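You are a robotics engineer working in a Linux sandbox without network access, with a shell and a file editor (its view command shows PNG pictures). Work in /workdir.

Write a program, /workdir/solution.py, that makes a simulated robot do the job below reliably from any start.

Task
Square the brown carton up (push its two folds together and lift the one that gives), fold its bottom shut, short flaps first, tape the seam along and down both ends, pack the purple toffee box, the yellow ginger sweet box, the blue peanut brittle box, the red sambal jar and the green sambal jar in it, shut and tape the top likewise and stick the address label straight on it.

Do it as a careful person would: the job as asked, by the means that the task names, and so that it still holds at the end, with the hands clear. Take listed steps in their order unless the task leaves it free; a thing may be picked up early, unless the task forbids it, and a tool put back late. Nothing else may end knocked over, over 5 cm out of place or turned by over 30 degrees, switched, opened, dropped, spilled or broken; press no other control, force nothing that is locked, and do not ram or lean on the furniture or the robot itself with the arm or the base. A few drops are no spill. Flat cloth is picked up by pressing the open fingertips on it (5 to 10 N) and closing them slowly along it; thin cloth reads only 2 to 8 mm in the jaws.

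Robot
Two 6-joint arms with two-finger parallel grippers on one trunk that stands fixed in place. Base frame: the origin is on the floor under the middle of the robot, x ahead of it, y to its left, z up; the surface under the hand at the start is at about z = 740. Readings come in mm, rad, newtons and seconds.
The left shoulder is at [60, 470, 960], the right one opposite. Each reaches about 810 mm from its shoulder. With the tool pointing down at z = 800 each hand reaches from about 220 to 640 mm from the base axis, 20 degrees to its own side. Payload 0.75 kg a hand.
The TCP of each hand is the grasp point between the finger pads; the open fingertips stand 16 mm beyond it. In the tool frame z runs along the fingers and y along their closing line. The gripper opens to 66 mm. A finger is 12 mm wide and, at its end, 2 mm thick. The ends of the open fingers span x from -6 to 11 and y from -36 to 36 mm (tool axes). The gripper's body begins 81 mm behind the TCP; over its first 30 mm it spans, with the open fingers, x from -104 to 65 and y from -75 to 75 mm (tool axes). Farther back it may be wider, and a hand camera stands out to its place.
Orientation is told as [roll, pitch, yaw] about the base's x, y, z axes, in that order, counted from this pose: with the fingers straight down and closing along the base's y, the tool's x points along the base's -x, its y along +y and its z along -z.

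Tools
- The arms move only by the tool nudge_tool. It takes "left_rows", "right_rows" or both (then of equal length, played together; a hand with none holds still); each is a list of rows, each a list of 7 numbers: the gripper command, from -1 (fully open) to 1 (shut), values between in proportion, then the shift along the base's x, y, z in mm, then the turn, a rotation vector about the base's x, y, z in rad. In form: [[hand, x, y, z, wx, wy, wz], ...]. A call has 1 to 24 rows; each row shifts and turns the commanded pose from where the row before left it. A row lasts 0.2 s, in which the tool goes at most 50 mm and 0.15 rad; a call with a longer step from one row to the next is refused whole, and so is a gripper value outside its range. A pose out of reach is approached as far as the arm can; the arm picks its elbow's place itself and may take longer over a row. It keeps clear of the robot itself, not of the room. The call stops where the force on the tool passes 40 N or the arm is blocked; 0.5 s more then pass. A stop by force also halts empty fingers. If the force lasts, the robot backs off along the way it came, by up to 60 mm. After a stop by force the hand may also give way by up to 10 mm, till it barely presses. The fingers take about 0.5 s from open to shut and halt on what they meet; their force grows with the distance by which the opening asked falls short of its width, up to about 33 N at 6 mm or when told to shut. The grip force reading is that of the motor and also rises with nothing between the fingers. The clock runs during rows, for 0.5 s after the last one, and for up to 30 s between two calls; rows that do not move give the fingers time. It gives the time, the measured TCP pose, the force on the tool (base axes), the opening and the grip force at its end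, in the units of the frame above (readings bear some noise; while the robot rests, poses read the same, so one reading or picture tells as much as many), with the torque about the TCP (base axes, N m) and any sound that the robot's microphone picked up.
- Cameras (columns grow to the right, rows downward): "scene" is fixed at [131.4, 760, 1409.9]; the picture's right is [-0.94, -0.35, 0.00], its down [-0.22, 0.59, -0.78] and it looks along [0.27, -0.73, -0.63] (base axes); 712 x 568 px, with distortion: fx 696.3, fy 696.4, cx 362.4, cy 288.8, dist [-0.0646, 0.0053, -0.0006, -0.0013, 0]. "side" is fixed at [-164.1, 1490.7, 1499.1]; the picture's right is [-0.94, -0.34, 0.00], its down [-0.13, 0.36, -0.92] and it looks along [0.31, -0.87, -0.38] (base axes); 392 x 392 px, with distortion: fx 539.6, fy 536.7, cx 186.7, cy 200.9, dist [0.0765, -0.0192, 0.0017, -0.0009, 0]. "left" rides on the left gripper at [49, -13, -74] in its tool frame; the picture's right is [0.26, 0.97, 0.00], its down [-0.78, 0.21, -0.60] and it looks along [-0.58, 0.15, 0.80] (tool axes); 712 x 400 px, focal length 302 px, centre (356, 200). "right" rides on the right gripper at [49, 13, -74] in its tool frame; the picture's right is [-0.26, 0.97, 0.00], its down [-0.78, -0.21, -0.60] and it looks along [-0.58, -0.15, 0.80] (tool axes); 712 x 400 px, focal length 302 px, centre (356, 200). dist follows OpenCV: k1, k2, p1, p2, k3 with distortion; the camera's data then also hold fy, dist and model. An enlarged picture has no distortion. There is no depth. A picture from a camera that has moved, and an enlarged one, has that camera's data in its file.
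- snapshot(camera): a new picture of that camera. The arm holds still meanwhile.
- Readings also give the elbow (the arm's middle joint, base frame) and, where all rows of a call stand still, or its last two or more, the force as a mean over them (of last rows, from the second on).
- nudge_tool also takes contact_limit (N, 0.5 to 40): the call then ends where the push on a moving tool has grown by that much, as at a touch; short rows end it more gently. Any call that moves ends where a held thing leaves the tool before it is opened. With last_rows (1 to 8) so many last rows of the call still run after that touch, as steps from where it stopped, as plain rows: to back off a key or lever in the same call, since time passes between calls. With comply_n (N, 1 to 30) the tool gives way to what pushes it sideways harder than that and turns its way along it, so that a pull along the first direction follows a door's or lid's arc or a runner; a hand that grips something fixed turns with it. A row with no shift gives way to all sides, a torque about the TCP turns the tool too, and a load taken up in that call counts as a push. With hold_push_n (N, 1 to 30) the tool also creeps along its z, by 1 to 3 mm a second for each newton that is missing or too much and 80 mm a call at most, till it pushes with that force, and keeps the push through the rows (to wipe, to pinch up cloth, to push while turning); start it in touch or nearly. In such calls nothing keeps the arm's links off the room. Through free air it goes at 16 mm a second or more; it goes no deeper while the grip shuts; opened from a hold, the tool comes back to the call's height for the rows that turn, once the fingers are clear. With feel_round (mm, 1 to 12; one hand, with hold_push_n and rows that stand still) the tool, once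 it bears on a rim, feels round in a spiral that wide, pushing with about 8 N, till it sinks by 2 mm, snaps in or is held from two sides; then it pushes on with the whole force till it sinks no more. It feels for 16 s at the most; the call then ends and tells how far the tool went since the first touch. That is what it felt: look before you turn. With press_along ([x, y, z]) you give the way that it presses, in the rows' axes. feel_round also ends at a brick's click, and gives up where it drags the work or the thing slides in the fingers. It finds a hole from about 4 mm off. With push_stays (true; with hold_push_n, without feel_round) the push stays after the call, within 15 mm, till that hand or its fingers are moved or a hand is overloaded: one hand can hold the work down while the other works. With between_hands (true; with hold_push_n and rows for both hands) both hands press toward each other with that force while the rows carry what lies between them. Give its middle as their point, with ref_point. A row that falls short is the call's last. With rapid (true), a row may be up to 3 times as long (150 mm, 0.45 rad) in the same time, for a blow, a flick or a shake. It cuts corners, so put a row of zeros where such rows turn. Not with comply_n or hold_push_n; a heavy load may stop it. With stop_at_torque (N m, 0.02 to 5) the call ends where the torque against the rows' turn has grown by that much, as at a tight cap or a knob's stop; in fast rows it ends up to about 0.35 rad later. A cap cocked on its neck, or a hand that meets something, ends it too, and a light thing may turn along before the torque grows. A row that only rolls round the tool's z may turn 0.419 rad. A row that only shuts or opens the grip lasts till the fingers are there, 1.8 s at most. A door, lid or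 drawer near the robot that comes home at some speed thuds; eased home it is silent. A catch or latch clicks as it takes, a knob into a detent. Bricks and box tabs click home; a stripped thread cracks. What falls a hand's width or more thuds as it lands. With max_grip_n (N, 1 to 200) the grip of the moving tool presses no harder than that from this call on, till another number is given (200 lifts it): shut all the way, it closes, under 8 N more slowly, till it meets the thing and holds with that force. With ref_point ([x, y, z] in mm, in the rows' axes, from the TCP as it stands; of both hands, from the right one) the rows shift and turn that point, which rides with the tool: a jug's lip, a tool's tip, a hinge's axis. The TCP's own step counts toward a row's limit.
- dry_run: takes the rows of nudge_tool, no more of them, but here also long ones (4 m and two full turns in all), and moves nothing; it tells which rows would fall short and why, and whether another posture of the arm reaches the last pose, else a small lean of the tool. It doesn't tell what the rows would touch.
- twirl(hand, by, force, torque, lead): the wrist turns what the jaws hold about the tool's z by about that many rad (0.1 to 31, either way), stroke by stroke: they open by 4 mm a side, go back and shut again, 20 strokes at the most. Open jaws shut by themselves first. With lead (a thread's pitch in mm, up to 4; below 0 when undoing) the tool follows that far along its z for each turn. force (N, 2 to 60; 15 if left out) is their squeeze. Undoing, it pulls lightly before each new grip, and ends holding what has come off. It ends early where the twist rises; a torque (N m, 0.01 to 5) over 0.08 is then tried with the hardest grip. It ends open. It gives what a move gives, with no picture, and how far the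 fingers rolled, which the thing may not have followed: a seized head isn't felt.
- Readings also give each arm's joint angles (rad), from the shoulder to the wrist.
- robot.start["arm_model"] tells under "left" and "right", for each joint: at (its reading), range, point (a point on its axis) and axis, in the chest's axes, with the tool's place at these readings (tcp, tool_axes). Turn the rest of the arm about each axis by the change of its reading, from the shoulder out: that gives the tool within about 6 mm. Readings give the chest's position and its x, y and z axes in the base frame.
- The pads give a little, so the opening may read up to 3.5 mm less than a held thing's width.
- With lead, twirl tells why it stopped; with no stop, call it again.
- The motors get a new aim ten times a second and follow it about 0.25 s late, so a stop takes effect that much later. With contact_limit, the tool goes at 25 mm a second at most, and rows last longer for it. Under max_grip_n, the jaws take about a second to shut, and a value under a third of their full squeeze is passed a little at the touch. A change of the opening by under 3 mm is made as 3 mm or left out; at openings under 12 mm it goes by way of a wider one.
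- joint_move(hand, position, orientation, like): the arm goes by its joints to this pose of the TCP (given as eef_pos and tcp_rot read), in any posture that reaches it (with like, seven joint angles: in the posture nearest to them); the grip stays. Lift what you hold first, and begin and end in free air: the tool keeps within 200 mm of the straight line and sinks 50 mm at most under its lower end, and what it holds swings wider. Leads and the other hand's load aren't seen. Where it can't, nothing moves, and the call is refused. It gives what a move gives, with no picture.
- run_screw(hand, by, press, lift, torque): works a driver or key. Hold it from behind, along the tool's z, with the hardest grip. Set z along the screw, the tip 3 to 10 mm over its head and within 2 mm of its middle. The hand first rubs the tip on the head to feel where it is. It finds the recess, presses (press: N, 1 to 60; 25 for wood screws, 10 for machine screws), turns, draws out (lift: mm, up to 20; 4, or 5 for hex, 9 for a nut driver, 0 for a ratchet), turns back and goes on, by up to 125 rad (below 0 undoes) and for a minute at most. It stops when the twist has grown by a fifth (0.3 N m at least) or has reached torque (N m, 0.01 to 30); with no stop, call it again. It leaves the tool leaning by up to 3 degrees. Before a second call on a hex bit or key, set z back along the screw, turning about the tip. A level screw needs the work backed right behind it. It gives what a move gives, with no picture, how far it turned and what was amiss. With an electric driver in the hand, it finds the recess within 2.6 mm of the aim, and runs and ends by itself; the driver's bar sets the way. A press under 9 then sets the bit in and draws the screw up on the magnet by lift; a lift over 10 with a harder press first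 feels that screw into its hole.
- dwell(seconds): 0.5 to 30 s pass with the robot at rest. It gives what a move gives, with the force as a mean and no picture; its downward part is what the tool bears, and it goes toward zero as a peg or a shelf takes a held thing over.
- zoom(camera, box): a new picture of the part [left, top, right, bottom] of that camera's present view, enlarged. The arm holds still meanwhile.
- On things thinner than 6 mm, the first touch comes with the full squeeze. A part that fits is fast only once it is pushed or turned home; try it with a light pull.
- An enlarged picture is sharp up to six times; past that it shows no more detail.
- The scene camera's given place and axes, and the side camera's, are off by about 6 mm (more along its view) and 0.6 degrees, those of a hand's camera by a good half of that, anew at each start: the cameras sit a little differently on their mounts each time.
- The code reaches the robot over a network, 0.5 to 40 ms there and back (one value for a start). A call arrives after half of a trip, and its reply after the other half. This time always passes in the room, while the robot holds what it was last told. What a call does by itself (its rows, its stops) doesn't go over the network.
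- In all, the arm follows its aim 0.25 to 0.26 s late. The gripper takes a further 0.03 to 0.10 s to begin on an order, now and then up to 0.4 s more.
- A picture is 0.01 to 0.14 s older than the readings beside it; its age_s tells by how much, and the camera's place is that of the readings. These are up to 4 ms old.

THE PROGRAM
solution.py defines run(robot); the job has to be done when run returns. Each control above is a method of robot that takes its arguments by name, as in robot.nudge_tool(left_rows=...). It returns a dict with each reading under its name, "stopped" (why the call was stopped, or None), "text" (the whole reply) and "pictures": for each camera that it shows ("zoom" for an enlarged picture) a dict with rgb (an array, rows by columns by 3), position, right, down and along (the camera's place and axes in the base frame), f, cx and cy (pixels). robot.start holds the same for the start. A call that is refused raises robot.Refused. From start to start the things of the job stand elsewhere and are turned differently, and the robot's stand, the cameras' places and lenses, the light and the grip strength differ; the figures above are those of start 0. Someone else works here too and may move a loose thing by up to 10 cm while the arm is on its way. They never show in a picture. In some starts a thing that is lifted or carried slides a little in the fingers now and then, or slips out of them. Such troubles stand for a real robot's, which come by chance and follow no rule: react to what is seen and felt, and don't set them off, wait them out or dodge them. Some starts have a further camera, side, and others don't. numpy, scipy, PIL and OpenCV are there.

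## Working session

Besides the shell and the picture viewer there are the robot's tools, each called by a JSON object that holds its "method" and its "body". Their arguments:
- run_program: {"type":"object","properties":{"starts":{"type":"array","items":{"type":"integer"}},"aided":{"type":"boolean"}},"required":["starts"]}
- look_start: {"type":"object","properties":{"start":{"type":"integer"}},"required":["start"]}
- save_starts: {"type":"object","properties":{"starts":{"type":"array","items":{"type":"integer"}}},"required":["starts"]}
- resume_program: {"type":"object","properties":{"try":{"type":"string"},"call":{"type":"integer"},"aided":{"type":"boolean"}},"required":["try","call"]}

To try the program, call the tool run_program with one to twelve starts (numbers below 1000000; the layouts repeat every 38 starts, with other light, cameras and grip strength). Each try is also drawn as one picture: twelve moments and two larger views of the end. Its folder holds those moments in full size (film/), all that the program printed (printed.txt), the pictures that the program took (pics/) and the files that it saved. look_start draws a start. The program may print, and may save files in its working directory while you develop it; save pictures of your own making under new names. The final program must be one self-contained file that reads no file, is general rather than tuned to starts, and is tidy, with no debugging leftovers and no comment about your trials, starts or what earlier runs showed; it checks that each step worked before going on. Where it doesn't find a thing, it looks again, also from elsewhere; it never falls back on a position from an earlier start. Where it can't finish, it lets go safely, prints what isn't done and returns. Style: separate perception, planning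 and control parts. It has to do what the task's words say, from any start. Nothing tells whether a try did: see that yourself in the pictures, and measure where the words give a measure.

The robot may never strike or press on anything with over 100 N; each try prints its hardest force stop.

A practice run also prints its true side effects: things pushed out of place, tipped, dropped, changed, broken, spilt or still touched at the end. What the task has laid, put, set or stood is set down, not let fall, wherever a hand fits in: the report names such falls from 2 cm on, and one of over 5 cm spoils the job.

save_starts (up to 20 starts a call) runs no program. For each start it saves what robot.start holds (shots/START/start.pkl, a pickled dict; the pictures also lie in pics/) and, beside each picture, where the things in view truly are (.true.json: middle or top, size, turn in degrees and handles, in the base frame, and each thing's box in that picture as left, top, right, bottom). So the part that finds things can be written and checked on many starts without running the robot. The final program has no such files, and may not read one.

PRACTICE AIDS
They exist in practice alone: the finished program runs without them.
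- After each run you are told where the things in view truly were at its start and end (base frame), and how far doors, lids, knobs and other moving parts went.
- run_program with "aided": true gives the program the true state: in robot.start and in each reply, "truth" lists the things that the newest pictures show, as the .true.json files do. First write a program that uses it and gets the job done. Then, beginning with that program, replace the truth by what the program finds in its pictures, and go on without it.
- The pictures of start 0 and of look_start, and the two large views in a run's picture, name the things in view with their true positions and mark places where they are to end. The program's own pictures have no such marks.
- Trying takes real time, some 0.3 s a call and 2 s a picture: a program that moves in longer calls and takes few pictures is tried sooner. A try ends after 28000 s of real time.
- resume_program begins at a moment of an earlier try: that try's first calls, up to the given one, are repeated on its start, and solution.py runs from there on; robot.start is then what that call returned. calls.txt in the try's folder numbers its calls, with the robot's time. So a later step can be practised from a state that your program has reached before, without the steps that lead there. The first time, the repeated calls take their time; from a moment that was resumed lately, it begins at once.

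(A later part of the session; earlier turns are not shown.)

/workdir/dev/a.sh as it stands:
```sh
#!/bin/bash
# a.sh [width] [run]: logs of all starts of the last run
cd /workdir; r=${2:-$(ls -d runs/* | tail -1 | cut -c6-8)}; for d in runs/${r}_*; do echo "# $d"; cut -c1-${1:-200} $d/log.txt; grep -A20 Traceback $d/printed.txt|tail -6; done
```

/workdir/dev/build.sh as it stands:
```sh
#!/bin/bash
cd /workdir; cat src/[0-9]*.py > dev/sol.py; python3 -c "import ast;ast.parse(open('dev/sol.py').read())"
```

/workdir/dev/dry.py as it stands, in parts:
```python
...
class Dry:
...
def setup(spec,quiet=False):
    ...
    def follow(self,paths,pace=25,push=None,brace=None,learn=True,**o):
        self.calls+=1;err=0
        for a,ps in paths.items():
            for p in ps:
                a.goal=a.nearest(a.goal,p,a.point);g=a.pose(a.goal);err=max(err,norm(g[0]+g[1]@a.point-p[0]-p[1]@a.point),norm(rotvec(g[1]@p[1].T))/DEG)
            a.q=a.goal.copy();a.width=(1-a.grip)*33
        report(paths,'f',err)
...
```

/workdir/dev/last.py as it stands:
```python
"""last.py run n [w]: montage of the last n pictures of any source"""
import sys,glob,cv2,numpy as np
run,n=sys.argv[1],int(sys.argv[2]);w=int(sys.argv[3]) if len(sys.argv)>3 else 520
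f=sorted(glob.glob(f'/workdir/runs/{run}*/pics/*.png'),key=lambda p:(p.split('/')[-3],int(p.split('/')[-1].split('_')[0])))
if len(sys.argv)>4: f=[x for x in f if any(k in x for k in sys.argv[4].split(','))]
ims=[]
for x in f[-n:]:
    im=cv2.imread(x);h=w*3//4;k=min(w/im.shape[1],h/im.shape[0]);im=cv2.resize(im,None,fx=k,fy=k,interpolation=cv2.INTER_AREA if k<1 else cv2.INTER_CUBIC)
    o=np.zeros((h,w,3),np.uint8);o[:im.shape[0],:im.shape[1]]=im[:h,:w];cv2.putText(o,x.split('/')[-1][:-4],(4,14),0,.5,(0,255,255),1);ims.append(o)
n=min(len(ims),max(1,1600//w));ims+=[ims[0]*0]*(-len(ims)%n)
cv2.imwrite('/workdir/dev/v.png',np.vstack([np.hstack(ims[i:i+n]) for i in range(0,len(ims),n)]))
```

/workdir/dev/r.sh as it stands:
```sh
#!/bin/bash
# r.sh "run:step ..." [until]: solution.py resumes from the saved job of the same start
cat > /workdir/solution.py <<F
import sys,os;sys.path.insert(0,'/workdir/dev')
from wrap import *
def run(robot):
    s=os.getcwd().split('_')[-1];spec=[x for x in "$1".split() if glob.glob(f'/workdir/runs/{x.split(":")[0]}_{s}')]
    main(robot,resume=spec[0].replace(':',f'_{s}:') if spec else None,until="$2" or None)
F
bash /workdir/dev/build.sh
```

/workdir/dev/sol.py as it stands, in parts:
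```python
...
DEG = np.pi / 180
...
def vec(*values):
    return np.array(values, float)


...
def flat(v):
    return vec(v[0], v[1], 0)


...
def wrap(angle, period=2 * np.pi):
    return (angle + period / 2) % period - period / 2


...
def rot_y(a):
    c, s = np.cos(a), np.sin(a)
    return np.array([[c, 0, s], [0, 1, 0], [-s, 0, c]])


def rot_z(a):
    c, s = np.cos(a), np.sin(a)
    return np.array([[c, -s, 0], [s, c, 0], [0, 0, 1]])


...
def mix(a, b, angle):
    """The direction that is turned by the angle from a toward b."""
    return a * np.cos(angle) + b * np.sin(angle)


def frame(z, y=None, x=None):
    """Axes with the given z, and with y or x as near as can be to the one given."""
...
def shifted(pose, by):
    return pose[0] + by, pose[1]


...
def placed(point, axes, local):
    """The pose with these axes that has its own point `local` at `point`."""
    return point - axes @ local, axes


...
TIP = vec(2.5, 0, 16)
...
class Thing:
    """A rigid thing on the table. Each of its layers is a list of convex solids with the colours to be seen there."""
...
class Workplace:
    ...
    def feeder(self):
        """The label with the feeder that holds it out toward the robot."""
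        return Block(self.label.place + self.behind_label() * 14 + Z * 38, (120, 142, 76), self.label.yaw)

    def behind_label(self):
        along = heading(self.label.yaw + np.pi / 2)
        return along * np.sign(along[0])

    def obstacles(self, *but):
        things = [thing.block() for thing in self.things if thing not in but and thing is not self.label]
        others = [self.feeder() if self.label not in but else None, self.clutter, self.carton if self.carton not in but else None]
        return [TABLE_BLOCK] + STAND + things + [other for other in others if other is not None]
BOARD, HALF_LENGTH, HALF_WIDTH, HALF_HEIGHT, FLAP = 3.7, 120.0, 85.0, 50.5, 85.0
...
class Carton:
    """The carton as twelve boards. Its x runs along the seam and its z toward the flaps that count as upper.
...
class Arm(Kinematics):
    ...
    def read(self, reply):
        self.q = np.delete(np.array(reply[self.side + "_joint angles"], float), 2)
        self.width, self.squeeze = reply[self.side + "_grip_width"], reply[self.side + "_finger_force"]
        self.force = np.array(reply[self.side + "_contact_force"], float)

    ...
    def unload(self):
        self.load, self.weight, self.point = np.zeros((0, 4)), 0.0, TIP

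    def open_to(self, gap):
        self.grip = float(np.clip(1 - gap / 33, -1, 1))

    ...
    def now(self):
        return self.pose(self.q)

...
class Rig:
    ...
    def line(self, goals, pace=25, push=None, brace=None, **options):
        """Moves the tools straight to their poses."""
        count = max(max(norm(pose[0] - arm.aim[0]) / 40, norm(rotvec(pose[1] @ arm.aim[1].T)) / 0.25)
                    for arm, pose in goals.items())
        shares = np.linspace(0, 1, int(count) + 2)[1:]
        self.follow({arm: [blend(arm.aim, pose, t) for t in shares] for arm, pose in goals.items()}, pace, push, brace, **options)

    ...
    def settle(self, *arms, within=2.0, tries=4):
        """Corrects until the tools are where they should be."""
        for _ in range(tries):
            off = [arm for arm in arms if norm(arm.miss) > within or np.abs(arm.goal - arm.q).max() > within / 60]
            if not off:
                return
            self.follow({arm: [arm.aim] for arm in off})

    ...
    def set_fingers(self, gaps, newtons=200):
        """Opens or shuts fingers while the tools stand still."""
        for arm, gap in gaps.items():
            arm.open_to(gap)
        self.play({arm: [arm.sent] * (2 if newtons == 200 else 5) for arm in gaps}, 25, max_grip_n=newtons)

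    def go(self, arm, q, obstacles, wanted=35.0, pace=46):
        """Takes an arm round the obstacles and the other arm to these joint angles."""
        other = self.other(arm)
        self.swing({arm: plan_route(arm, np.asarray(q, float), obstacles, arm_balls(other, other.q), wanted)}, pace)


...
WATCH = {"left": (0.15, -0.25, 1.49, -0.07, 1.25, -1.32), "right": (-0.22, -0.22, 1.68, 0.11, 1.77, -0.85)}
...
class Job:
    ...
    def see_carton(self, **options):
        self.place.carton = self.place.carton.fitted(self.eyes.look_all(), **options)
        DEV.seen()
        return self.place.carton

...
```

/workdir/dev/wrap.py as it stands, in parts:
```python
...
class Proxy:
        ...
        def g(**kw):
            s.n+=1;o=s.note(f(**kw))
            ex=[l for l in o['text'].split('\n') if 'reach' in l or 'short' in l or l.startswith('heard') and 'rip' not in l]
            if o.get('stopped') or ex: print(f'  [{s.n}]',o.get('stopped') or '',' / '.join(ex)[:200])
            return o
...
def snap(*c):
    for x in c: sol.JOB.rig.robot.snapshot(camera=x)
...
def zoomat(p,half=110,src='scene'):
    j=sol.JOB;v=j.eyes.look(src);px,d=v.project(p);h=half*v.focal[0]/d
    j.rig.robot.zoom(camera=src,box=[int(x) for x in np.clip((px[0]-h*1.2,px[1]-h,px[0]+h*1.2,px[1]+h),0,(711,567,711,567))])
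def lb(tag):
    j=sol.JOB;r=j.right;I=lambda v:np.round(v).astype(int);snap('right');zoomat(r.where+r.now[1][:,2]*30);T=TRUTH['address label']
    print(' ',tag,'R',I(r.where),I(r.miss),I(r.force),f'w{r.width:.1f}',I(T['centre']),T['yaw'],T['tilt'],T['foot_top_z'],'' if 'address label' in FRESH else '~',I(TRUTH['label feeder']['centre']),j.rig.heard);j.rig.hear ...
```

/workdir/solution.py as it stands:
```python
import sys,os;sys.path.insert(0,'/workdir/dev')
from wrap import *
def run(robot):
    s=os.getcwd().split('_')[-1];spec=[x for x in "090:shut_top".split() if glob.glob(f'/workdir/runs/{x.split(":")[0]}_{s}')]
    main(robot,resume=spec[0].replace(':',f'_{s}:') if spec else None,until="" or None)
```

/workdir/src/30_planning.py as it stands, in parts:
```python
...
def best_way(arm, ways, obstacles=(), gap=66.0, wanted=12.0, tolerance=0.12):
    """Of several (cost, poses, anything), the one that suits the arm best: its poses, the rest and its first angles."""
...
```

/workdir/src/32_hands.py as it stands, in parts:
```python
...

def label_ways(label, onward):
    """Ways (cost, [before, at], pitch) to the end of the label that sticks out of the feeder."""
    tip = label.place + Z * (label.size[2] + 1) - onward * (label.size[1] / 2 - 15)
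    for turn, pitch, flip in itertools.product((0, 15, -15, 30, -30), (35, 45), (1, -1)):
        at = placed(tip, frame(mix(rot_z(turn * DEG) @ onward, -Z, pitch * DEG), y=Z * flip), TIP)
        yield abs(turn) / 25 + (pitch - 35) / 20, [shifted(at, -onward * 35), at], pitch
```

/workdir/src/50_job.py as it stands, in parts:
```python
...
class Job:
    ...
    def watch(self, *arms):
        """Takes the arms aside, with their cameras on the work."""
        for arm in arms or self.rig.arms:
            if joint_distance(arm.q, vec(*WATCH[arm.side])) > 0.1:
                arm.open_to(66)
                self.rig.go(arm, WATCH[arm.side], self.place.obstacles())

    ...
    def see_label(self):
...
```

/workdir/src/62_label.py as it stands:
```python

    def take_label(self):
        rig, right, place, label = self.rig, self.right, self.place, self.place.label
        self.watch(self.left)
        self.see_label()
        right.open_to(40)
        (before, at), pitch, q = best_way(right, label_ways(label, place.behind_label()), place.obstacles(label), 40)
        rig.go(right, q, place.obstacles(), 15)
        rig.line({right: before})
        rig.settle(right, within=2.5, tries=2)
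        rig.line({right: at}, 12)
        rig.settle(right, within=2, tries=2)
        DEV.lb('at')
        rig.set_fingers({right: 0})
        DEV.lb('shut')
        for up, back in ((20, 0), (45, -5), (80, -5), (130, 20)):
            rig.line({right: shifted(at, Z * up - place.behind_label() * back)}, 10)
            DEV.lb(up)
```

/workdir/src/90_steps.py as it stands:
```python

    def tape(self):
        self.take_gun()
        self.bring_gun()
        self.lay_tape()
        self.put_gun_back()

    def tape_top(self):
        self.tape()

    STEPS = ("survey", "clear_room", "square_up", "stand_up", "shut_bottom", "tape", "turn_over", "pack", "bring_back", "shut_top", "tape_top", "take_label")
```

View /workdir/dev/v.png

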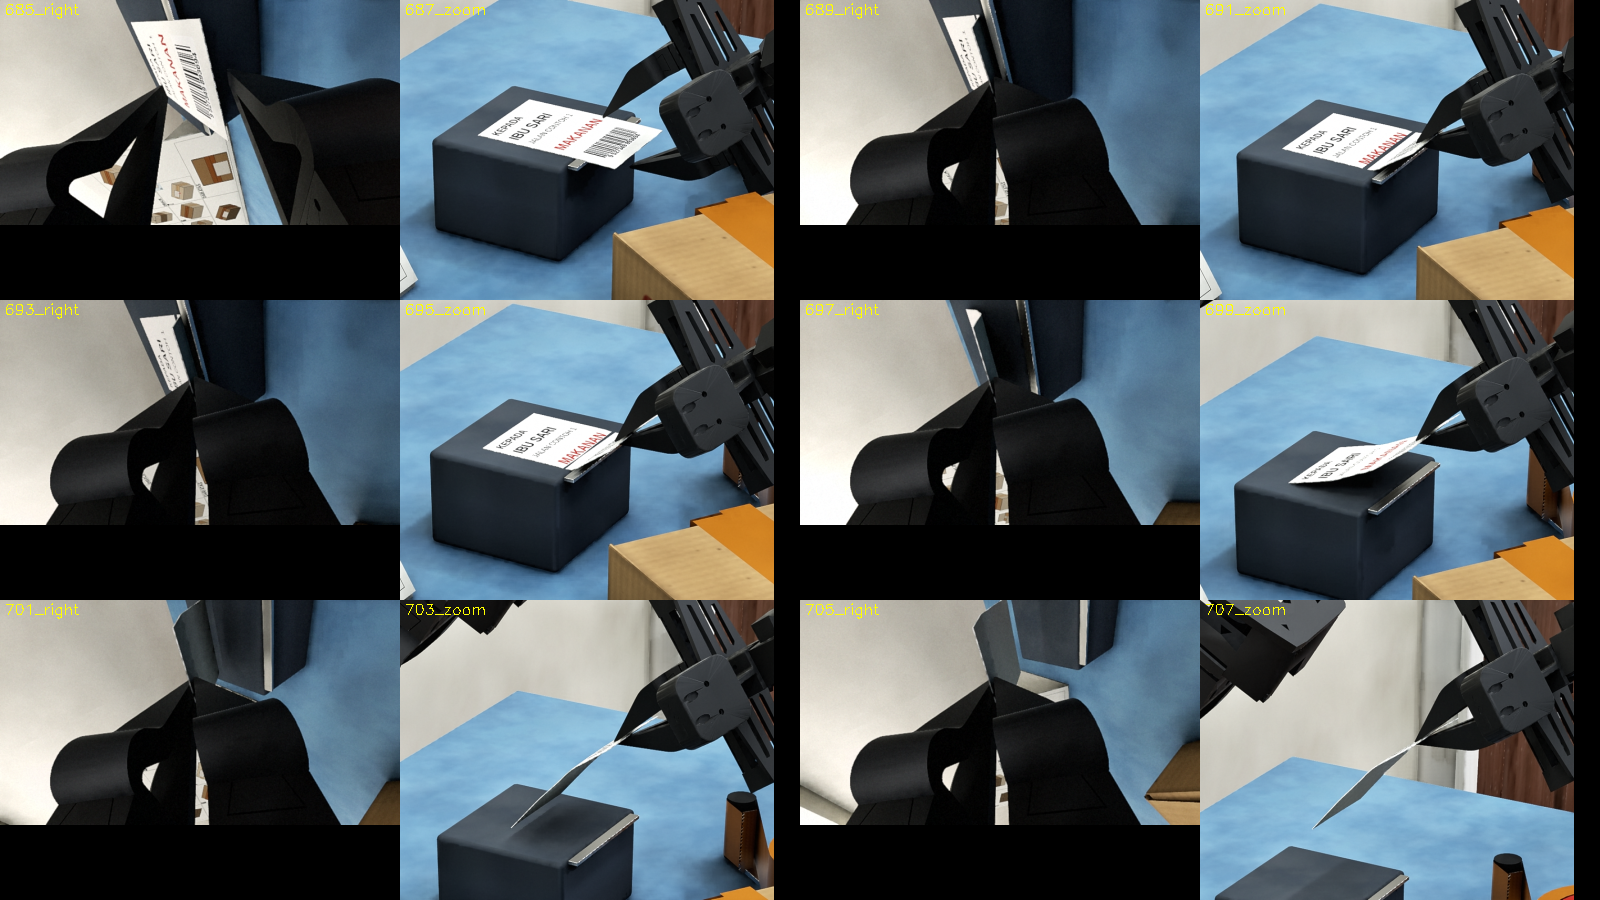

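```bash
cd /workdir; python3 - <<'E'
s=open('src/32_hands.py').read()
s=s[:s.index('def label_ways')]+'''class LabelHand:
    """Poses of the tool that pinches one end of the label, which hangs from the fingertips by its free length."""

    PITCH, DROOP, BITE, FREE = 35 * DEG, 12 * DEG, 12.0, 102.0

    def __init__(self, turn, flip):
        self.axes = frame(mix(X, -Z, self.PITCH), y=Z * flip) @ rot_y(turn * DEG)

    def pose(self, tip, onward):
        return placed(tip, frame(Z, x=onward) @ self.axes, TIP)

    def taking(self, label, onward):
        at = self.pose(label.place + Z * (label.size[2] + 3) - onward * (label.size[1] / 2 - self.BITE), onward)
        return [shifted(at, -onward * 35), at]

    def laying(self, end, onward):
        """From above the place, by way of the free end's first touch at `end`, until the label lies flat."""
        arc = [end + mix(-onward, Z, angle) * (self.FREE - 2) for angle in np.linspace(self.PITCH + self.DROOP, 3 * DEG, 7)]
        return [self.pose(tip, onward) for tip in [arc[0] + Z * 40, arc[0] + Z * 12] + arc]

    def load(self):
        return np.array([(*(TIP + self.axes.T @ (mix(X, -Z, self.PITCH + self.DROOP) * r)), 40) for r in (30, 80)])
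'''
open('src/32_hands.py','w').write(s)
open('src/62_label.py','w').write('''
    def take_label(self):
        """Pinches the end of the label that sticks out and peels it off the feeder."""
        rig, right, place, label = self.rig, self.right, self.place, self.place.label
        self.watch(self.left)
        self.see_label()
        right.open_to(40)
        onward = place.behind_label()
        ways = [(abs(turn) / 25, hand.taking(label, onward), hand) for turn in (0, 15, -15, 30, -30) for flip in (1, -1)
                for hand in [LabelHand(turn, flip)]]
        (before, at), self.label_hand, q = best_way(right, ways, place.obstacles(label), 40)
        rig.go(right, q, place.obstacles(), 15)
        rig.settle(right, within=2.5, tries=3)
        rig.line({right: at}, 12)
        rig.settle(right, within=2, tries=2)
        rig.set_fingers({right: 0})
        DEV.lb('shut')
        rig.follow({right: [shifted(at, Z * up + onward * on) for up, on in ((20, 0), (45, 5), (80, 5), (130, -20))]}, 10)
        right.load = self.label_hand.load()
        DEV.lb('up')

    def stick_label(self):
        """Lays the label on the top beside the seam; the left hand holds it down while the right one lets go."""
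        rig, left, right, carton = self.rig, self.left, self.right, self.see_carton()
        s, n = carton.axes[:, 0], carton.axes[:, 1]

        def spot(along, up=0.0):
            return placed(carton.at(along, -42, HALF_HEIGHT + BOARD + up), frame(-Z - n * 0.5 + s * 0.45, y=n), TIP)

        above, near, *arc = self.label_hand.laying(carton.at(-57, -42, HALF_HEIGHT + BOARD), -s)
        rig.go(right, best_way(right, [(0, [above] + arc, None)])[2], self.place.obstacles(), 20, 30)
        rig.line({right: near})
        rig.settle(right, within=2, tries=3)
        DEV.lb('near')
        rig.follow({right: arc[:3]}, 6)
        DEV.lb('touch')
        rig.follow({right: arc[3:]}, 6)
        DEV.lb('flat')
        right.unload()
        left.open_to(0)
        rig.go(left, best_way(left, [(0, [spot(-45, 30)], None)])[2], self.place.obstacles(), 15)
        rig.line({left: spot(-45, 8)})
        rig.settle(left, within=3, tries=1)
        for along in (-45, -25, -5):
            rig.follow({left: [spot(along, 7)]}, 10, learn=False)
            rig.follow({left: [spot(along)]}, 8, brace={left: -Z * 9}, learn=False)
            if along < -5:
                rig.follow({left: [spot(along, 7)]}, 10, learn=False)
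        DEV.lb('held')
        rig.set_fingers({right: 14})
        DEV.lb('open')
        for back in (10, 25, 50):
            rig.follow({right: [shifted(arc[-1], s * back + Z * 3)]}, 6)
            DEV.lb(back)
        rig.line({right: shifted(right.aim, Z * 80 + s * 30)})
        for along in (12, 30, 48):
            rig.follow({left: [shifted(left.aim, Z * 18), spot(along, 18)]}, 10, learn=False)
            rig.follow({left: [spot(along)]}, 8, brace={left: -Z * 9}, learn=False)
        rig.line({left: shifted(left.aim, Z * 60)})
        self.watch()
        DEV.lb('end')
''')
s=open('src/90_steps.py').read().replace('"take_label")','"take_label", "stick_label")');open('src/90_steps.py','w').write(s)
s=open('dev/wrap.py').read().replace("snap('right');zoomat(r.where+r.now[1][:,2]*30)","zoomat(r.where+r.now[1][:,2]*30 if tag!='end' else j.place.carton.centre+Z*50)");open('dev/wrap.py','w').write(s)
E
dev/r.sh "091:tape_top"; cd dev; python3 - <<'E' | cut -c1-150 | uniq
from dry import *
j=setup('091_start26:tape_top'); j.fake=0;Thing.found=0
j.take_label();print('--');j.stick_label()
E
sed -n '613p' /workdir/runs/091_start26/calls.txt
```

```text
s1 l q[  9 -14  85  -4  72 -76] mg0.89 body507 link520 st223 ob446 apart730
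s1 r q[  18   50   37   -1   74 -134] mg0.22 body184 link260 st153 ob103 apart618
s2 r q[  32   37  100 -107   27   39] mg0.52 body18 link114 st173 ob21 apart602
f r q[  29   41   92 -101   25   30] mg0.45 body30 link104 st166 ob-1 apart610
f r q[ 30  24  93 -68  28  -6] mg0.75 body108 link220 st195 ob128 apart534
--
s3 r q[ 28  40  63  47 104 155] mg0.30 body110 link212 st168 ob195 apart501
f r q[ 28  42  65  46 101 152] mg0.35 body83 link188 st165 ob175 apart513
f r q[ 26  46  64  45 100 149] mg0.37 body56 link164 st158 ob144 apart538
f r q[ 25  52  62  44  98 145] mg0.27 body29 link128 st147 ob107 apart572
s1 l q[59 37 73 22 39  4] mg0.52 body72 link195 st171 ob309 apart83
f l q[59 39 74 24 36  2] mg0.49 body51 link177 st161 ob298 apart80
f l q[59 39 74 24 36  2] mg0.49 body49 link176 st160 ob297 apart80
f l q[59 40 74 24 35  1] mg0.47 body43 link170 st157 ob293 apart81
f l q[59 39 74 24 36  2] mg0.49 body49 link176 st160 ob297 apart80
f l q[58 43 67 23 39  3] mg0.42 body49 link169 st159 ob281 apart61
f l q[58 44 67 23 38  2] mg0.41 body42 link163 st158 ob277 apart61
f l q[58 43 67 23 39  3] mg0.42 body49 link169 st159 ob281 apart60
f l q[57 47 59 22 43  4] mg0.35 body49 link163 st150 ob266 apart41
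f l q[57 48 59 22 42  3] mg0.34 body42 link157 st149 ob261 apart41
f r q[ 24  53  60  44 100 145] mg0.25 body39 link133 st145 ob101 apart48
f r q[ 23  54  56  44 102 145] mg0.22 body52 link138 st142 ob91 apart63
f r q[ 21  58  49  43 106 147] mg0.16 body68 link148 st135 ob74 apart87
f r q[ 18  60  30  48 120 159] mg0.05 body143 link202 st132 ob126 apart86
f l q[56 51 50 21 48  5] mg0.29 body60 link168 st142 ob253 apart80
f l q[56 52 52 22 46  4] mg0.27 body42 link152 st139 ob248 apart72
f l q[56 56 40 20 53  7] mg0.19 body60 link162 st129 ob236 apart67
f l q[56 57 41 20 51  6] mg0.17 body42 link147 st127 ob232 apart59
f l q[55 64 24 19 60  9] mg0.00 body59 link154 st109 ob220 apart55
f l q[55 66 24 19 59  8] mg0.00 body42 link138 st105 ob215 apart47
f l q[55 60 24 18 62 10] mg0.00 body98 link185 st119 ob235 apart72 ERR3
s1 l q[  9 -14  85  -4  72 -76] mg0.89 body507 link520 st223 ob446 apart584
s1 r q[-13 -13  96   6 101 -49] mg0.37 body426 link458 st223 ob438 apart761
613 799.7 s nudge_tool
```

```bash
cd /workdir; python3 - <<'E'
s=open('src/62_label.py').read()
i=s.index("        rig.line({right: shifted(right.aim, Z * 80 + s * 30)})");j=s.index("        self.watch()\n        DEV.lb('end')")
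s=s[:i]+'''        rig.line({left: shifted(left.aim, Z * 70 - s * 40)})
        right.open_to(0)
        for along in (46, 28, 10):
            at = self.label_hand.pose(carton.at(along, -42, HALF_HEIGHT + BOARD), -s)
            rig.follow({right: [shifted(right.aim, Z * 20), shifted(at, Z * 20), shifted(at, Z * 5)]}, 10, learn=False)
            rig.follow({right: [at]}, 8, brace={right: -Z * 9}, learn=False)
            DEV.lb(along)
        rig.line({right: shifted(right.aim, Z * 60)})
'''+s[j:]
open('src/62_label.py','w').write(s)
E
dev/r.sh "091:tape_top"
```

```text
(no output)
```

{"method": "resume_program", "body": {"try": "091_start26", "call": 613, "aided": true}}

```text
start 26: the program ran to its end; ended at 886 s after 74 calls; force stops 0; side effects: none; picture: runs/092_start26/film.png
truly, at the start (base frame, mm): brown carton middle [465.0, 85.0, 742.0], turned -90.0 degrees; purple toffee box middle [489.0, 298.0, 756.0], turned -166.0 degrees; brown carton inside top [420.0, 85.0, 828.0], turned -90.0 degrees; yellow ginger sweet box middle [442.0, 471.0, 755.0], turned 134.0 degrees; blue peanut brittle box middle [679.0, 365.0, 757.0], turned 179.0 degrees; red sambal jar middle [332.0, 299.0, 770.0], turned 37.0 degrees; green sambal jar middle [319.0, 446.0, 770.0], turned -176.0 degrees; address label middle [685.0, -250.0, 815.0], turned -90.0 degrees; brown carton back bottom flap middle [371.0, -85.0, 752.0], turned to 0.0 degrees (shut 90.0, open 0.0); brown carton front bottom flap middle [371.0, 85.0, 742.0], turned to 0.0 degrees (shut 90.0, open 0.0); brown carton left bottom flap middle [375.0, 120.0, 749.0], turned to 0.0 degrees (shut 90.0, open 0.0); brown carton back wall middle [465.0, -85.0, 752.0], turned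 to 178.0 degrees (shut 90.0, open 0.0); brown carton left wall middle [465.0, 120.0, 749.0], turned to 2.0 degrees (shut 90.0, open 0.0); brown carton back top flap middle [559.0, -85.0, 752.0], turned to 0.0 degrees (shut 90.0, open 0.0); brown carton front top flap middle [559.0, 85.0, 742.0], turned to 0.0 degrees (shut 90.0, open 0.0); brown carton left top flap middle [555.0, 120.0, 749.0], turned to 0.0 degrees (shut 90.0, open 0.0)
truly, at the end (base frame, mm): brown carton middle [364.0, -152.0, 792.0], turned 147.0 degrees; red sambal jar middle [365.0, 11.0, 777.0], turned 141.0 degrees; address label middle [381.0, -111.0, 845.0], turned 55.0 degrees; red tape gun middle [472.0, -369.0, 769.0], turned 2.0 degrees
truly, parts that move: brown carton back bottom flap turns from 90 (shut) to 0 (open) degrees: 0 at the start, 0 to 90 on the way, 90 at the end; brown carton front bottom flap turns from 90 (shut) to 0 (open) degrees: 0 at the start, 0 to 0 on the way, 0 at the end; brown carton left bottom flap turns from 90 (shut) to 0 (open) degrees: 0 at the start, 0 to 0 on the way, 0 at the end; brown carton back wall turns from 90 (shut) to 0 (open) degrees: 178 at the start, 91.9 to 178 on the way, 92 at the end; brown carton left wall turns from 90 (shut) to 0 (open) degrees: 2 at the start, 2 to 88.1 on the way, 88 at the end; brown carton back top flap turns from 90 (shut) to 0 (open) degrees: 0 at the start, 0 to 90.3 on the way, 90.2 at the end; brown carton front top flap turns from 90 (shut) to 0 (open) degrees: 0 at the start, 0 to 90.3 on the way, 90.3 at the end; brown carton left top flap turns from 90 (shut) to 0 (open) degrees: 0 at the start, 0 to 90 on the way, 90 at the end
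```

```bash
cd /workdir; dev/a.sh 150; python3 dev/last.py 092 12 400 zoom
```

```text
# runs/092_start26
   label [ 685.1 -243.3  740. ] -89.6 (np.float64(16828.0), np.float64(0.9986588014541165))
  shut R [ 645 -245  830] [ -5   1 -12] [-2 -2  8] w0.0 [ 688 -250  826] -90.0 0 [815.0, 836.0]  [ 711 -250  777] 
  up R [ 619 -244  937] [ 1  0 11] [ 3  2 -1] w0.0 [ 649 -250  903] -90.0 48 [863.0, 944.0]  [ 711 -250  777] 
== take_label call 630 sim 822 real 31 T[363, -152, 792] 146/90 w88,88 B 90~ 90~ 90~ 90 T 90 90 90 90
   M[403 -72 794] yaw-35 cor90 up[90 90 90 90] lo[90 90 90 90] sh0.99 | T[363, -152, 792] 146/90 w88,88 B 90~ 90~ 90~ 90 T 90 90 90 90
  near R [ 388 -113  935] [ 1  0 -2] [0 1 1] w0.0 [ 365 -101  902] 54.0 48 [862.0, 942.0]  [ 711 -250  777] 
  touch R [ 400 -121  902] [ 2 -2  0] [-3 -2  0] w0.0 [ 371 -105  877] 54.0 36 [844.0, 910.0]  [ 711 -250  777] 
  flat R [ 413 -130  859] [ 1 -2 -5] [-6 -3  5] w0.0 [ 378 -109  855] 55.0 1 [844.0, 866.0]  [ 711 -250  777] 
  held R [ 414 -130  859] [ 0 -1 -5] [-4 -2  4] w0.0 [ 379 -109  855] 55.0 0 [844.0, 866.0]  [ 711 -250  777] 
  open R [ 413 -129  859] [ 2 -3 -5] [ 0 -1  0] w14.0 [ 380 -110  852] 55.0 0 [844.0, 860.0]  [ 711 -250  777] 
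  10 R [ 424 -138  853] [-2  1  4] [-5 -1  1] w14.0 [ 381 -111  847] 55.0 0 [844.0, 849.0]  [ 711 -250  777] 
  25 R [ 435 -146  856] [0 0 1] [-4 -2  0] w14.0 [ 381 -111  846] 55.0 0 [844.0, 849.0]  [ 711 -250  777] 
  50 R [ 456 -160  857] [0 0 0] [-5 -2  0] w14.0 [ 381 -111  846] 55.0 0 [844.0, 848.0]  [ 711 -250  777] 
  46 R [ 417 -134  846] [0 1 2] [ 2  1 15] w0.0 [ 381 -111  845] 55.0 0 [844.0, 845.0]  [ 711 -250  777] 
  28 R [ 402 -125  845] [0 2 3] [ 2 -1 14] w0.0 [ 381 -111  845] 55.0 0 [844.0, 845.0]  [ 711 -250  777] 
  10 R [ 385 -113  852] [ 2  1 -4] [-8 -2 23] w0.0 [ 381 -111  845] 55.0 0 [844.0, 845.0]  [ 711 -250  777] 
  end R [ 330 -499 1088] [ 1 -4 -1] [3 1 1] w65.9 [ 381 -111  845] 55.0 0 [844.0, 845.0]  [ 711 -250  777] 
== stick_label call 687 sim 886 real 181 T[364, -152, 792] 147/90 w88~,88~ B 90~ 90~ 90~ 90~ T 90~ 90~ 90~ 90~
```

View /workdir/dev/v.png

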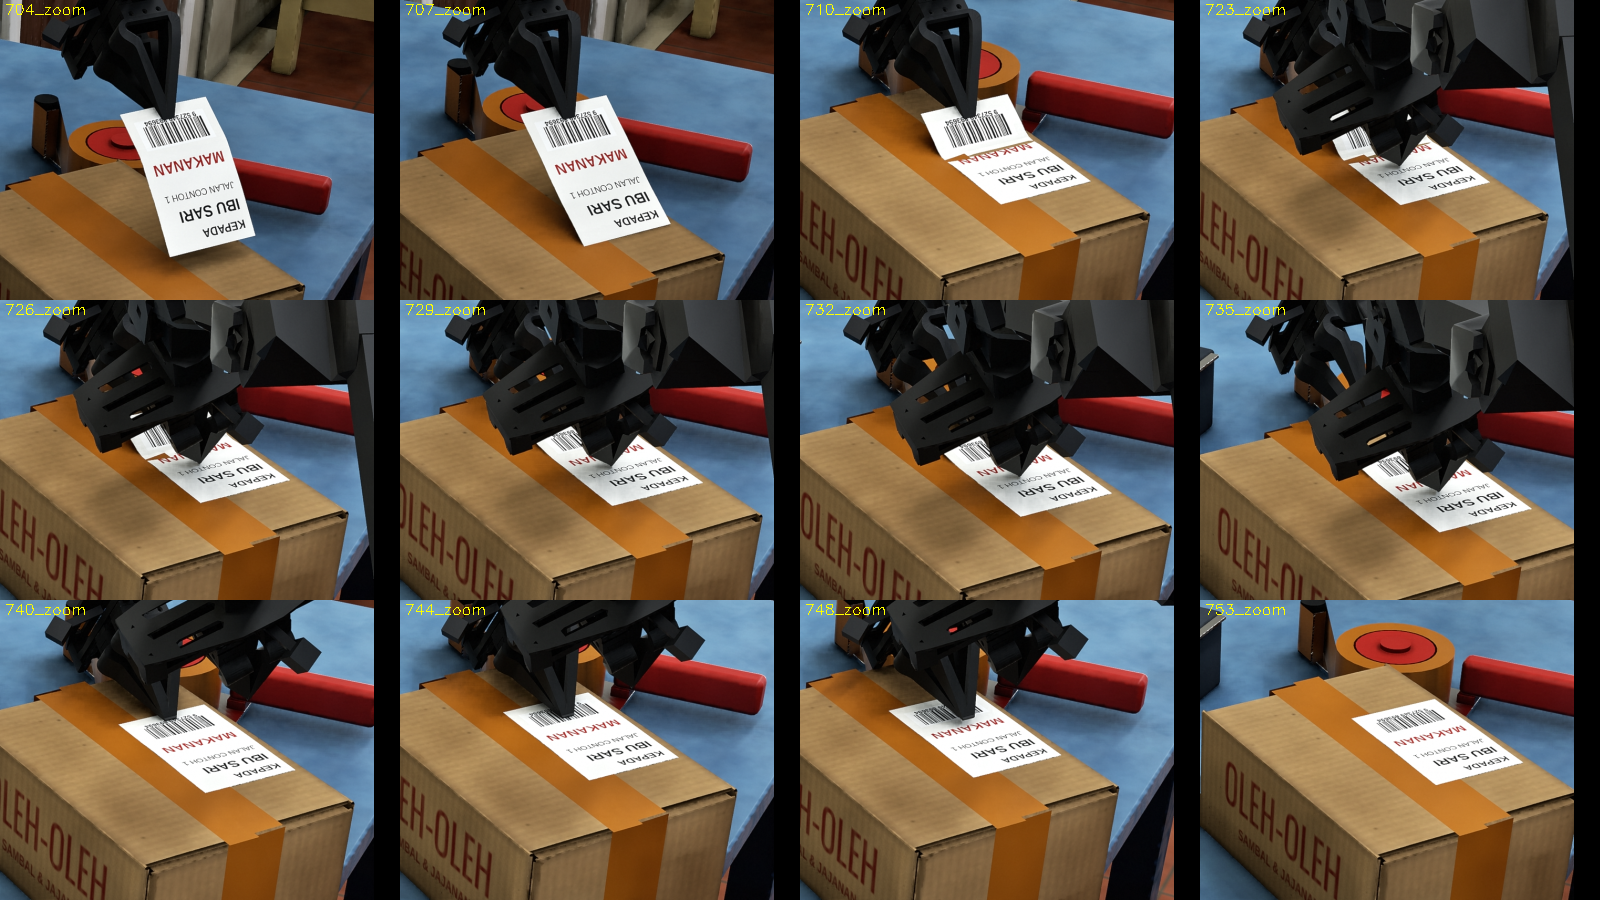

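```bash
cd /workdir; python3 - <<'E'
s=open('src/32_hands.py').read()
s=s.replace('''    def pose(self, tip, onward):
        return placed(tip, frame(Z, x=onward) @ self.axes, TIP)''','''    def pose(self, tip, onward, steeper=0):
        return placed(tip, frame(Z, x=onward) @ rot_y(steeper * DEG) @ self.axes, TIP)''')
open('src/32_hands.py','w').write(s)
s=open('src/62_label.py').read()
s=s.replace("HALF_HEIGHT + BOARD), -s)\n            rig.follow({right: [shifted(right.aim","HALF_HEIGHT + BOARD), -s, 12)\n            rig.follow({right: [shifted(right.aim")
open('src/62_label.py','w').write(s)
E
bash dev/build.sh; cd dev; cat > scan_place.py <<'E'
from dry import *
import io,contextlib,re
def trial(x,y,yaw):
    o=''
    for up,steps in ((136,'shut_bottom tape'),(54,'shut_top tape stick_label')):
        j=setup('091_start26:tape_top');j.fake=23;Thing.found=0;j.label_hand=LabelHand(0,1);j.place.label.place=vec(730,-400,740);j.place.clutter=None
        for a in j.rig.arms: a.zero=np.zeros(6);a.q=vec(*WATCH[a.side]);a.goal=a.q.copy()
        j.place.carton=Carton(vec(x,y,740+up),rot_z(yaw*DEG),np.pi/2)
        for st in steps.split():
            b=io.StringIO()
            try:
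                with contextlib.redirect_stdout(b): getattr(j,st)()
            except Trouble as e: o+=f' {st}:FAIL';continue
            t=b.getvalue();g=lambda k,f=min:f([float(v) for v in re.findall(k+r'(-?[\d.]+)',t)]+[0 if f is max else 999])
            o+=f" {st[-3:]}: e{g('ERR',max):.0f} mg{g('mg'):.2f} st{g(' st'):.0f} ap{g('apart'):.0f} |"
    print((x,y,yaw),o,flush=True)
for c in eval(sys.argv[1]): trial(*c)
E
(python3 scan_place.py "[(405,-90,-38),(375,-70,-38),(350,-50,-38),(330,-30,-38),(345,-90,-38)]" & python3 scan_place.py "[(390,-30,-38),(370,0,-38),(340,-80,-50),(370,-20,-25),(310,-70,-45)]"; wait); python3 - <<'E'
import pickle
L=pickle.load(open('layouts.pkl','rb'))
print([(s,int(T['address label']['centre'][0]),int(T['address label']['centre'][1]),int(T['brown carton']['centre'][0])) for s,T in L.items() if T['address label']['centre'][0]<640 and T['address label']['centre'][1]>-330])
E
```

```text
(405, -90, -38)  tom: e0 mg0.15 st127 ap12 | ape: e0 mg0.18 st52 ap13 | top: e0 mg0.48 st149 ap25 | ape: e0 mg0.18 st52 ap13 | bel: e0 mg0.20 st140 ap26 |
(390, -30, -38)  tom: e0 mg0.00 st158 ap12 | ape: e0 mg0.00 st38 ap13 | top: e0 mg0.38 st136 ap25 | ape: e0 mg0.18 st38 ap13 | bel: e0 mg0.16 st135 ap26 |
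(370, 0, -38)  tom: e0 mg0.00 st157 ap12 | ape: e5 mg0.00 st15 ap13 | top: e0 mg0.37 st119 ap25 | ape: e0 mg0.00 st18 ap13 | bel: e0 mg0.18 st133 ap26 |
(375, -70, -38)  tom: e0 mg0.35 st154 ap12 | ape: e0 mg0.18 st23 ap13 | top: e0 mg0.57 st123 ap25 | ape: e0 mg0.18 st23 ap13 | bel: e0 mg0.29 st138 ap26 |
(340, -80, -50)  tom: e0 mg0.39 st148 ap12 | ape: e5 mg0.00 st17 ap13 | top: e0 mg0.60 st111 ap25 | ape: e0 mg0.02 st22 ap13 | bel: e0 mg0.37 st123 ap26 |
(350, -50, -38)  tom: e0 mg0.45 st147 ap12 | ape: e0 mg0.18 st-2 ap13 | top: e0 mg0.58 st103 ap25 | ape: e0 mg0.18 st-2 ap13 | bel: e0 mg0.34 st116 ap26 |
(370, -20, -25)  shut_bottom:FAIL tape:FAIL top: e0 mg0.00 st105 ap25 | ape: e0 mg0.00 st-0 ap13 | bel: e7 mg0.00 st112 ap26 |
(330, -30, -38)  tom: e0 mg0.49 st128 ap12 | ape: e0 mg0.00 st-22 ap13 | top: e0 mg0.57 st88 ap25 | ape: e0 mg0.18 st-22 ap13 | bel: e0 mg0.37 st100 ap26 |
(310, -70, -45)  tom: e0 mg0.50 st114 ap12 | ape: e2 mg0.00 st-25 ap13 | top: e0 mg0.67 st82 ap25 | ape: e0 mg0.18 st-24 ap13 | bel: e0 mg0.37 st92 ap26 |
(345, -90, -38)  tom: e0 mg0.37 st142 ap12 | ape: e0 mg0.18 st-7 ap13 | top: e0 mg0.57 st98 ap25 | ape: e0 mg0.18 st-7 ap13 | bel: e0 mg0.37 st112 ap26 |
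[(3, 623, -304, 414), (8, 585, -250, 365), (14, 585, -300, 365), (21, 585, -250, 391), (22, 585, -300, 365), (25, 585, -200, 365), (29, 635, -300, 415), (34, 591, -283, 388), (36, 618, -253, 413)]
```

```bash
cd /workdir; ls; ls src dev; wc -l src/*; cat dev/build.sh dev/r.sh dev/a.sh
```

```text
dev
pics
runs
shots
solution.py
src
start0
dev:
__pycache__
a.sh
ba.py
ba2.py
ba3.py
build.sh
c.sh
cat.py
dry.py
fitf.py
fitk.py
gun.py
l.sh
lab.py
last.py
last.sh
lay.py
layouts.pkl
lib.py
m0.png
m1.png
m2.png
m3.png
m_056_start29.pkl
m_056_start3.pkl
mask.png
mksurvey.py
mkwatch.py
mont.py
p_056_start29.pkl
p_056_start3.pkl
pv.py
r.sh
scan_flip.py
scan_place.py
scan_tape.py
sol.py
steps.py
survey.pkl
sv0.pkl
sv12.pkl
sv13.pkl
sv26.pkl
sv3.pkl
sv36.pkl
sv5.pkl
sv9.pkl
t1.py
t2.py
t3.py
t4.py
t5.py
tab.py
v.png
v2.png
wrap.py

src:
10_geometry.py
20_perception.py
22_models.py
24_carton.py
30_planning.py
32_hands.py
40_control.py
50_job.py
52_square.py
54_flaps.py
56_tape.py
58_move.py
60_pack.py
62_label.py
90_steps.py
  203 src/10_geometry.py
  193 src/20_perception.py
  208 src/22_models.py
   89 src/24_carton.py
  186 src/30_planning.py
  163 src/32_hands.py
  272 src/40_control.py
  187 src/50_job.py
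   82 src/52_square.py
  122 src/54_flaps.py
  100 src/56_tape.py
   59 src/58_move.py
   34 src/60_pack.py
   64 src/62_label.py
   11 src/90_steps.py
 1973 total
#!/bin/bash
cd /workdir; cat src/[0-9]*.py > dev/sol.py; python3 -c "import ast;ast.parse(open('dev/sol.py').read())"
#!/bin/bash
# r.sh "run:step ..." [until]: solution.py resumes from the saved job of the same start
cat > /workdir/solution.py <<F
import sys,os;sys.path.insert(0,'/workdir/dev')
from wrap import *
def run(robot):
    s=os.getcwd().split('_')[-1];spec=[x for x in "$1".split() if glob.glob(f'/workdir/runs/{x.split(":")[0]}_{s}')]
    main(robot,resume=spec[0].replace(':',f'_{s}:') if spec else None,until="$2" or None)
F
bash /workdir/dev/build.sh
#!/bin/bash
# a.sh [width] [run]: logs of all starts of the last run
cd /workdir; r=${2:-$(ls -d runs/* | tail -1 | cut -c6-8)}; for d in runs/${r}_*; do echo "# $d"; cut -c1-${1:-200} $d/log.txt; grep -A20 Traceback $d/printed.txt|tail -6; done
```

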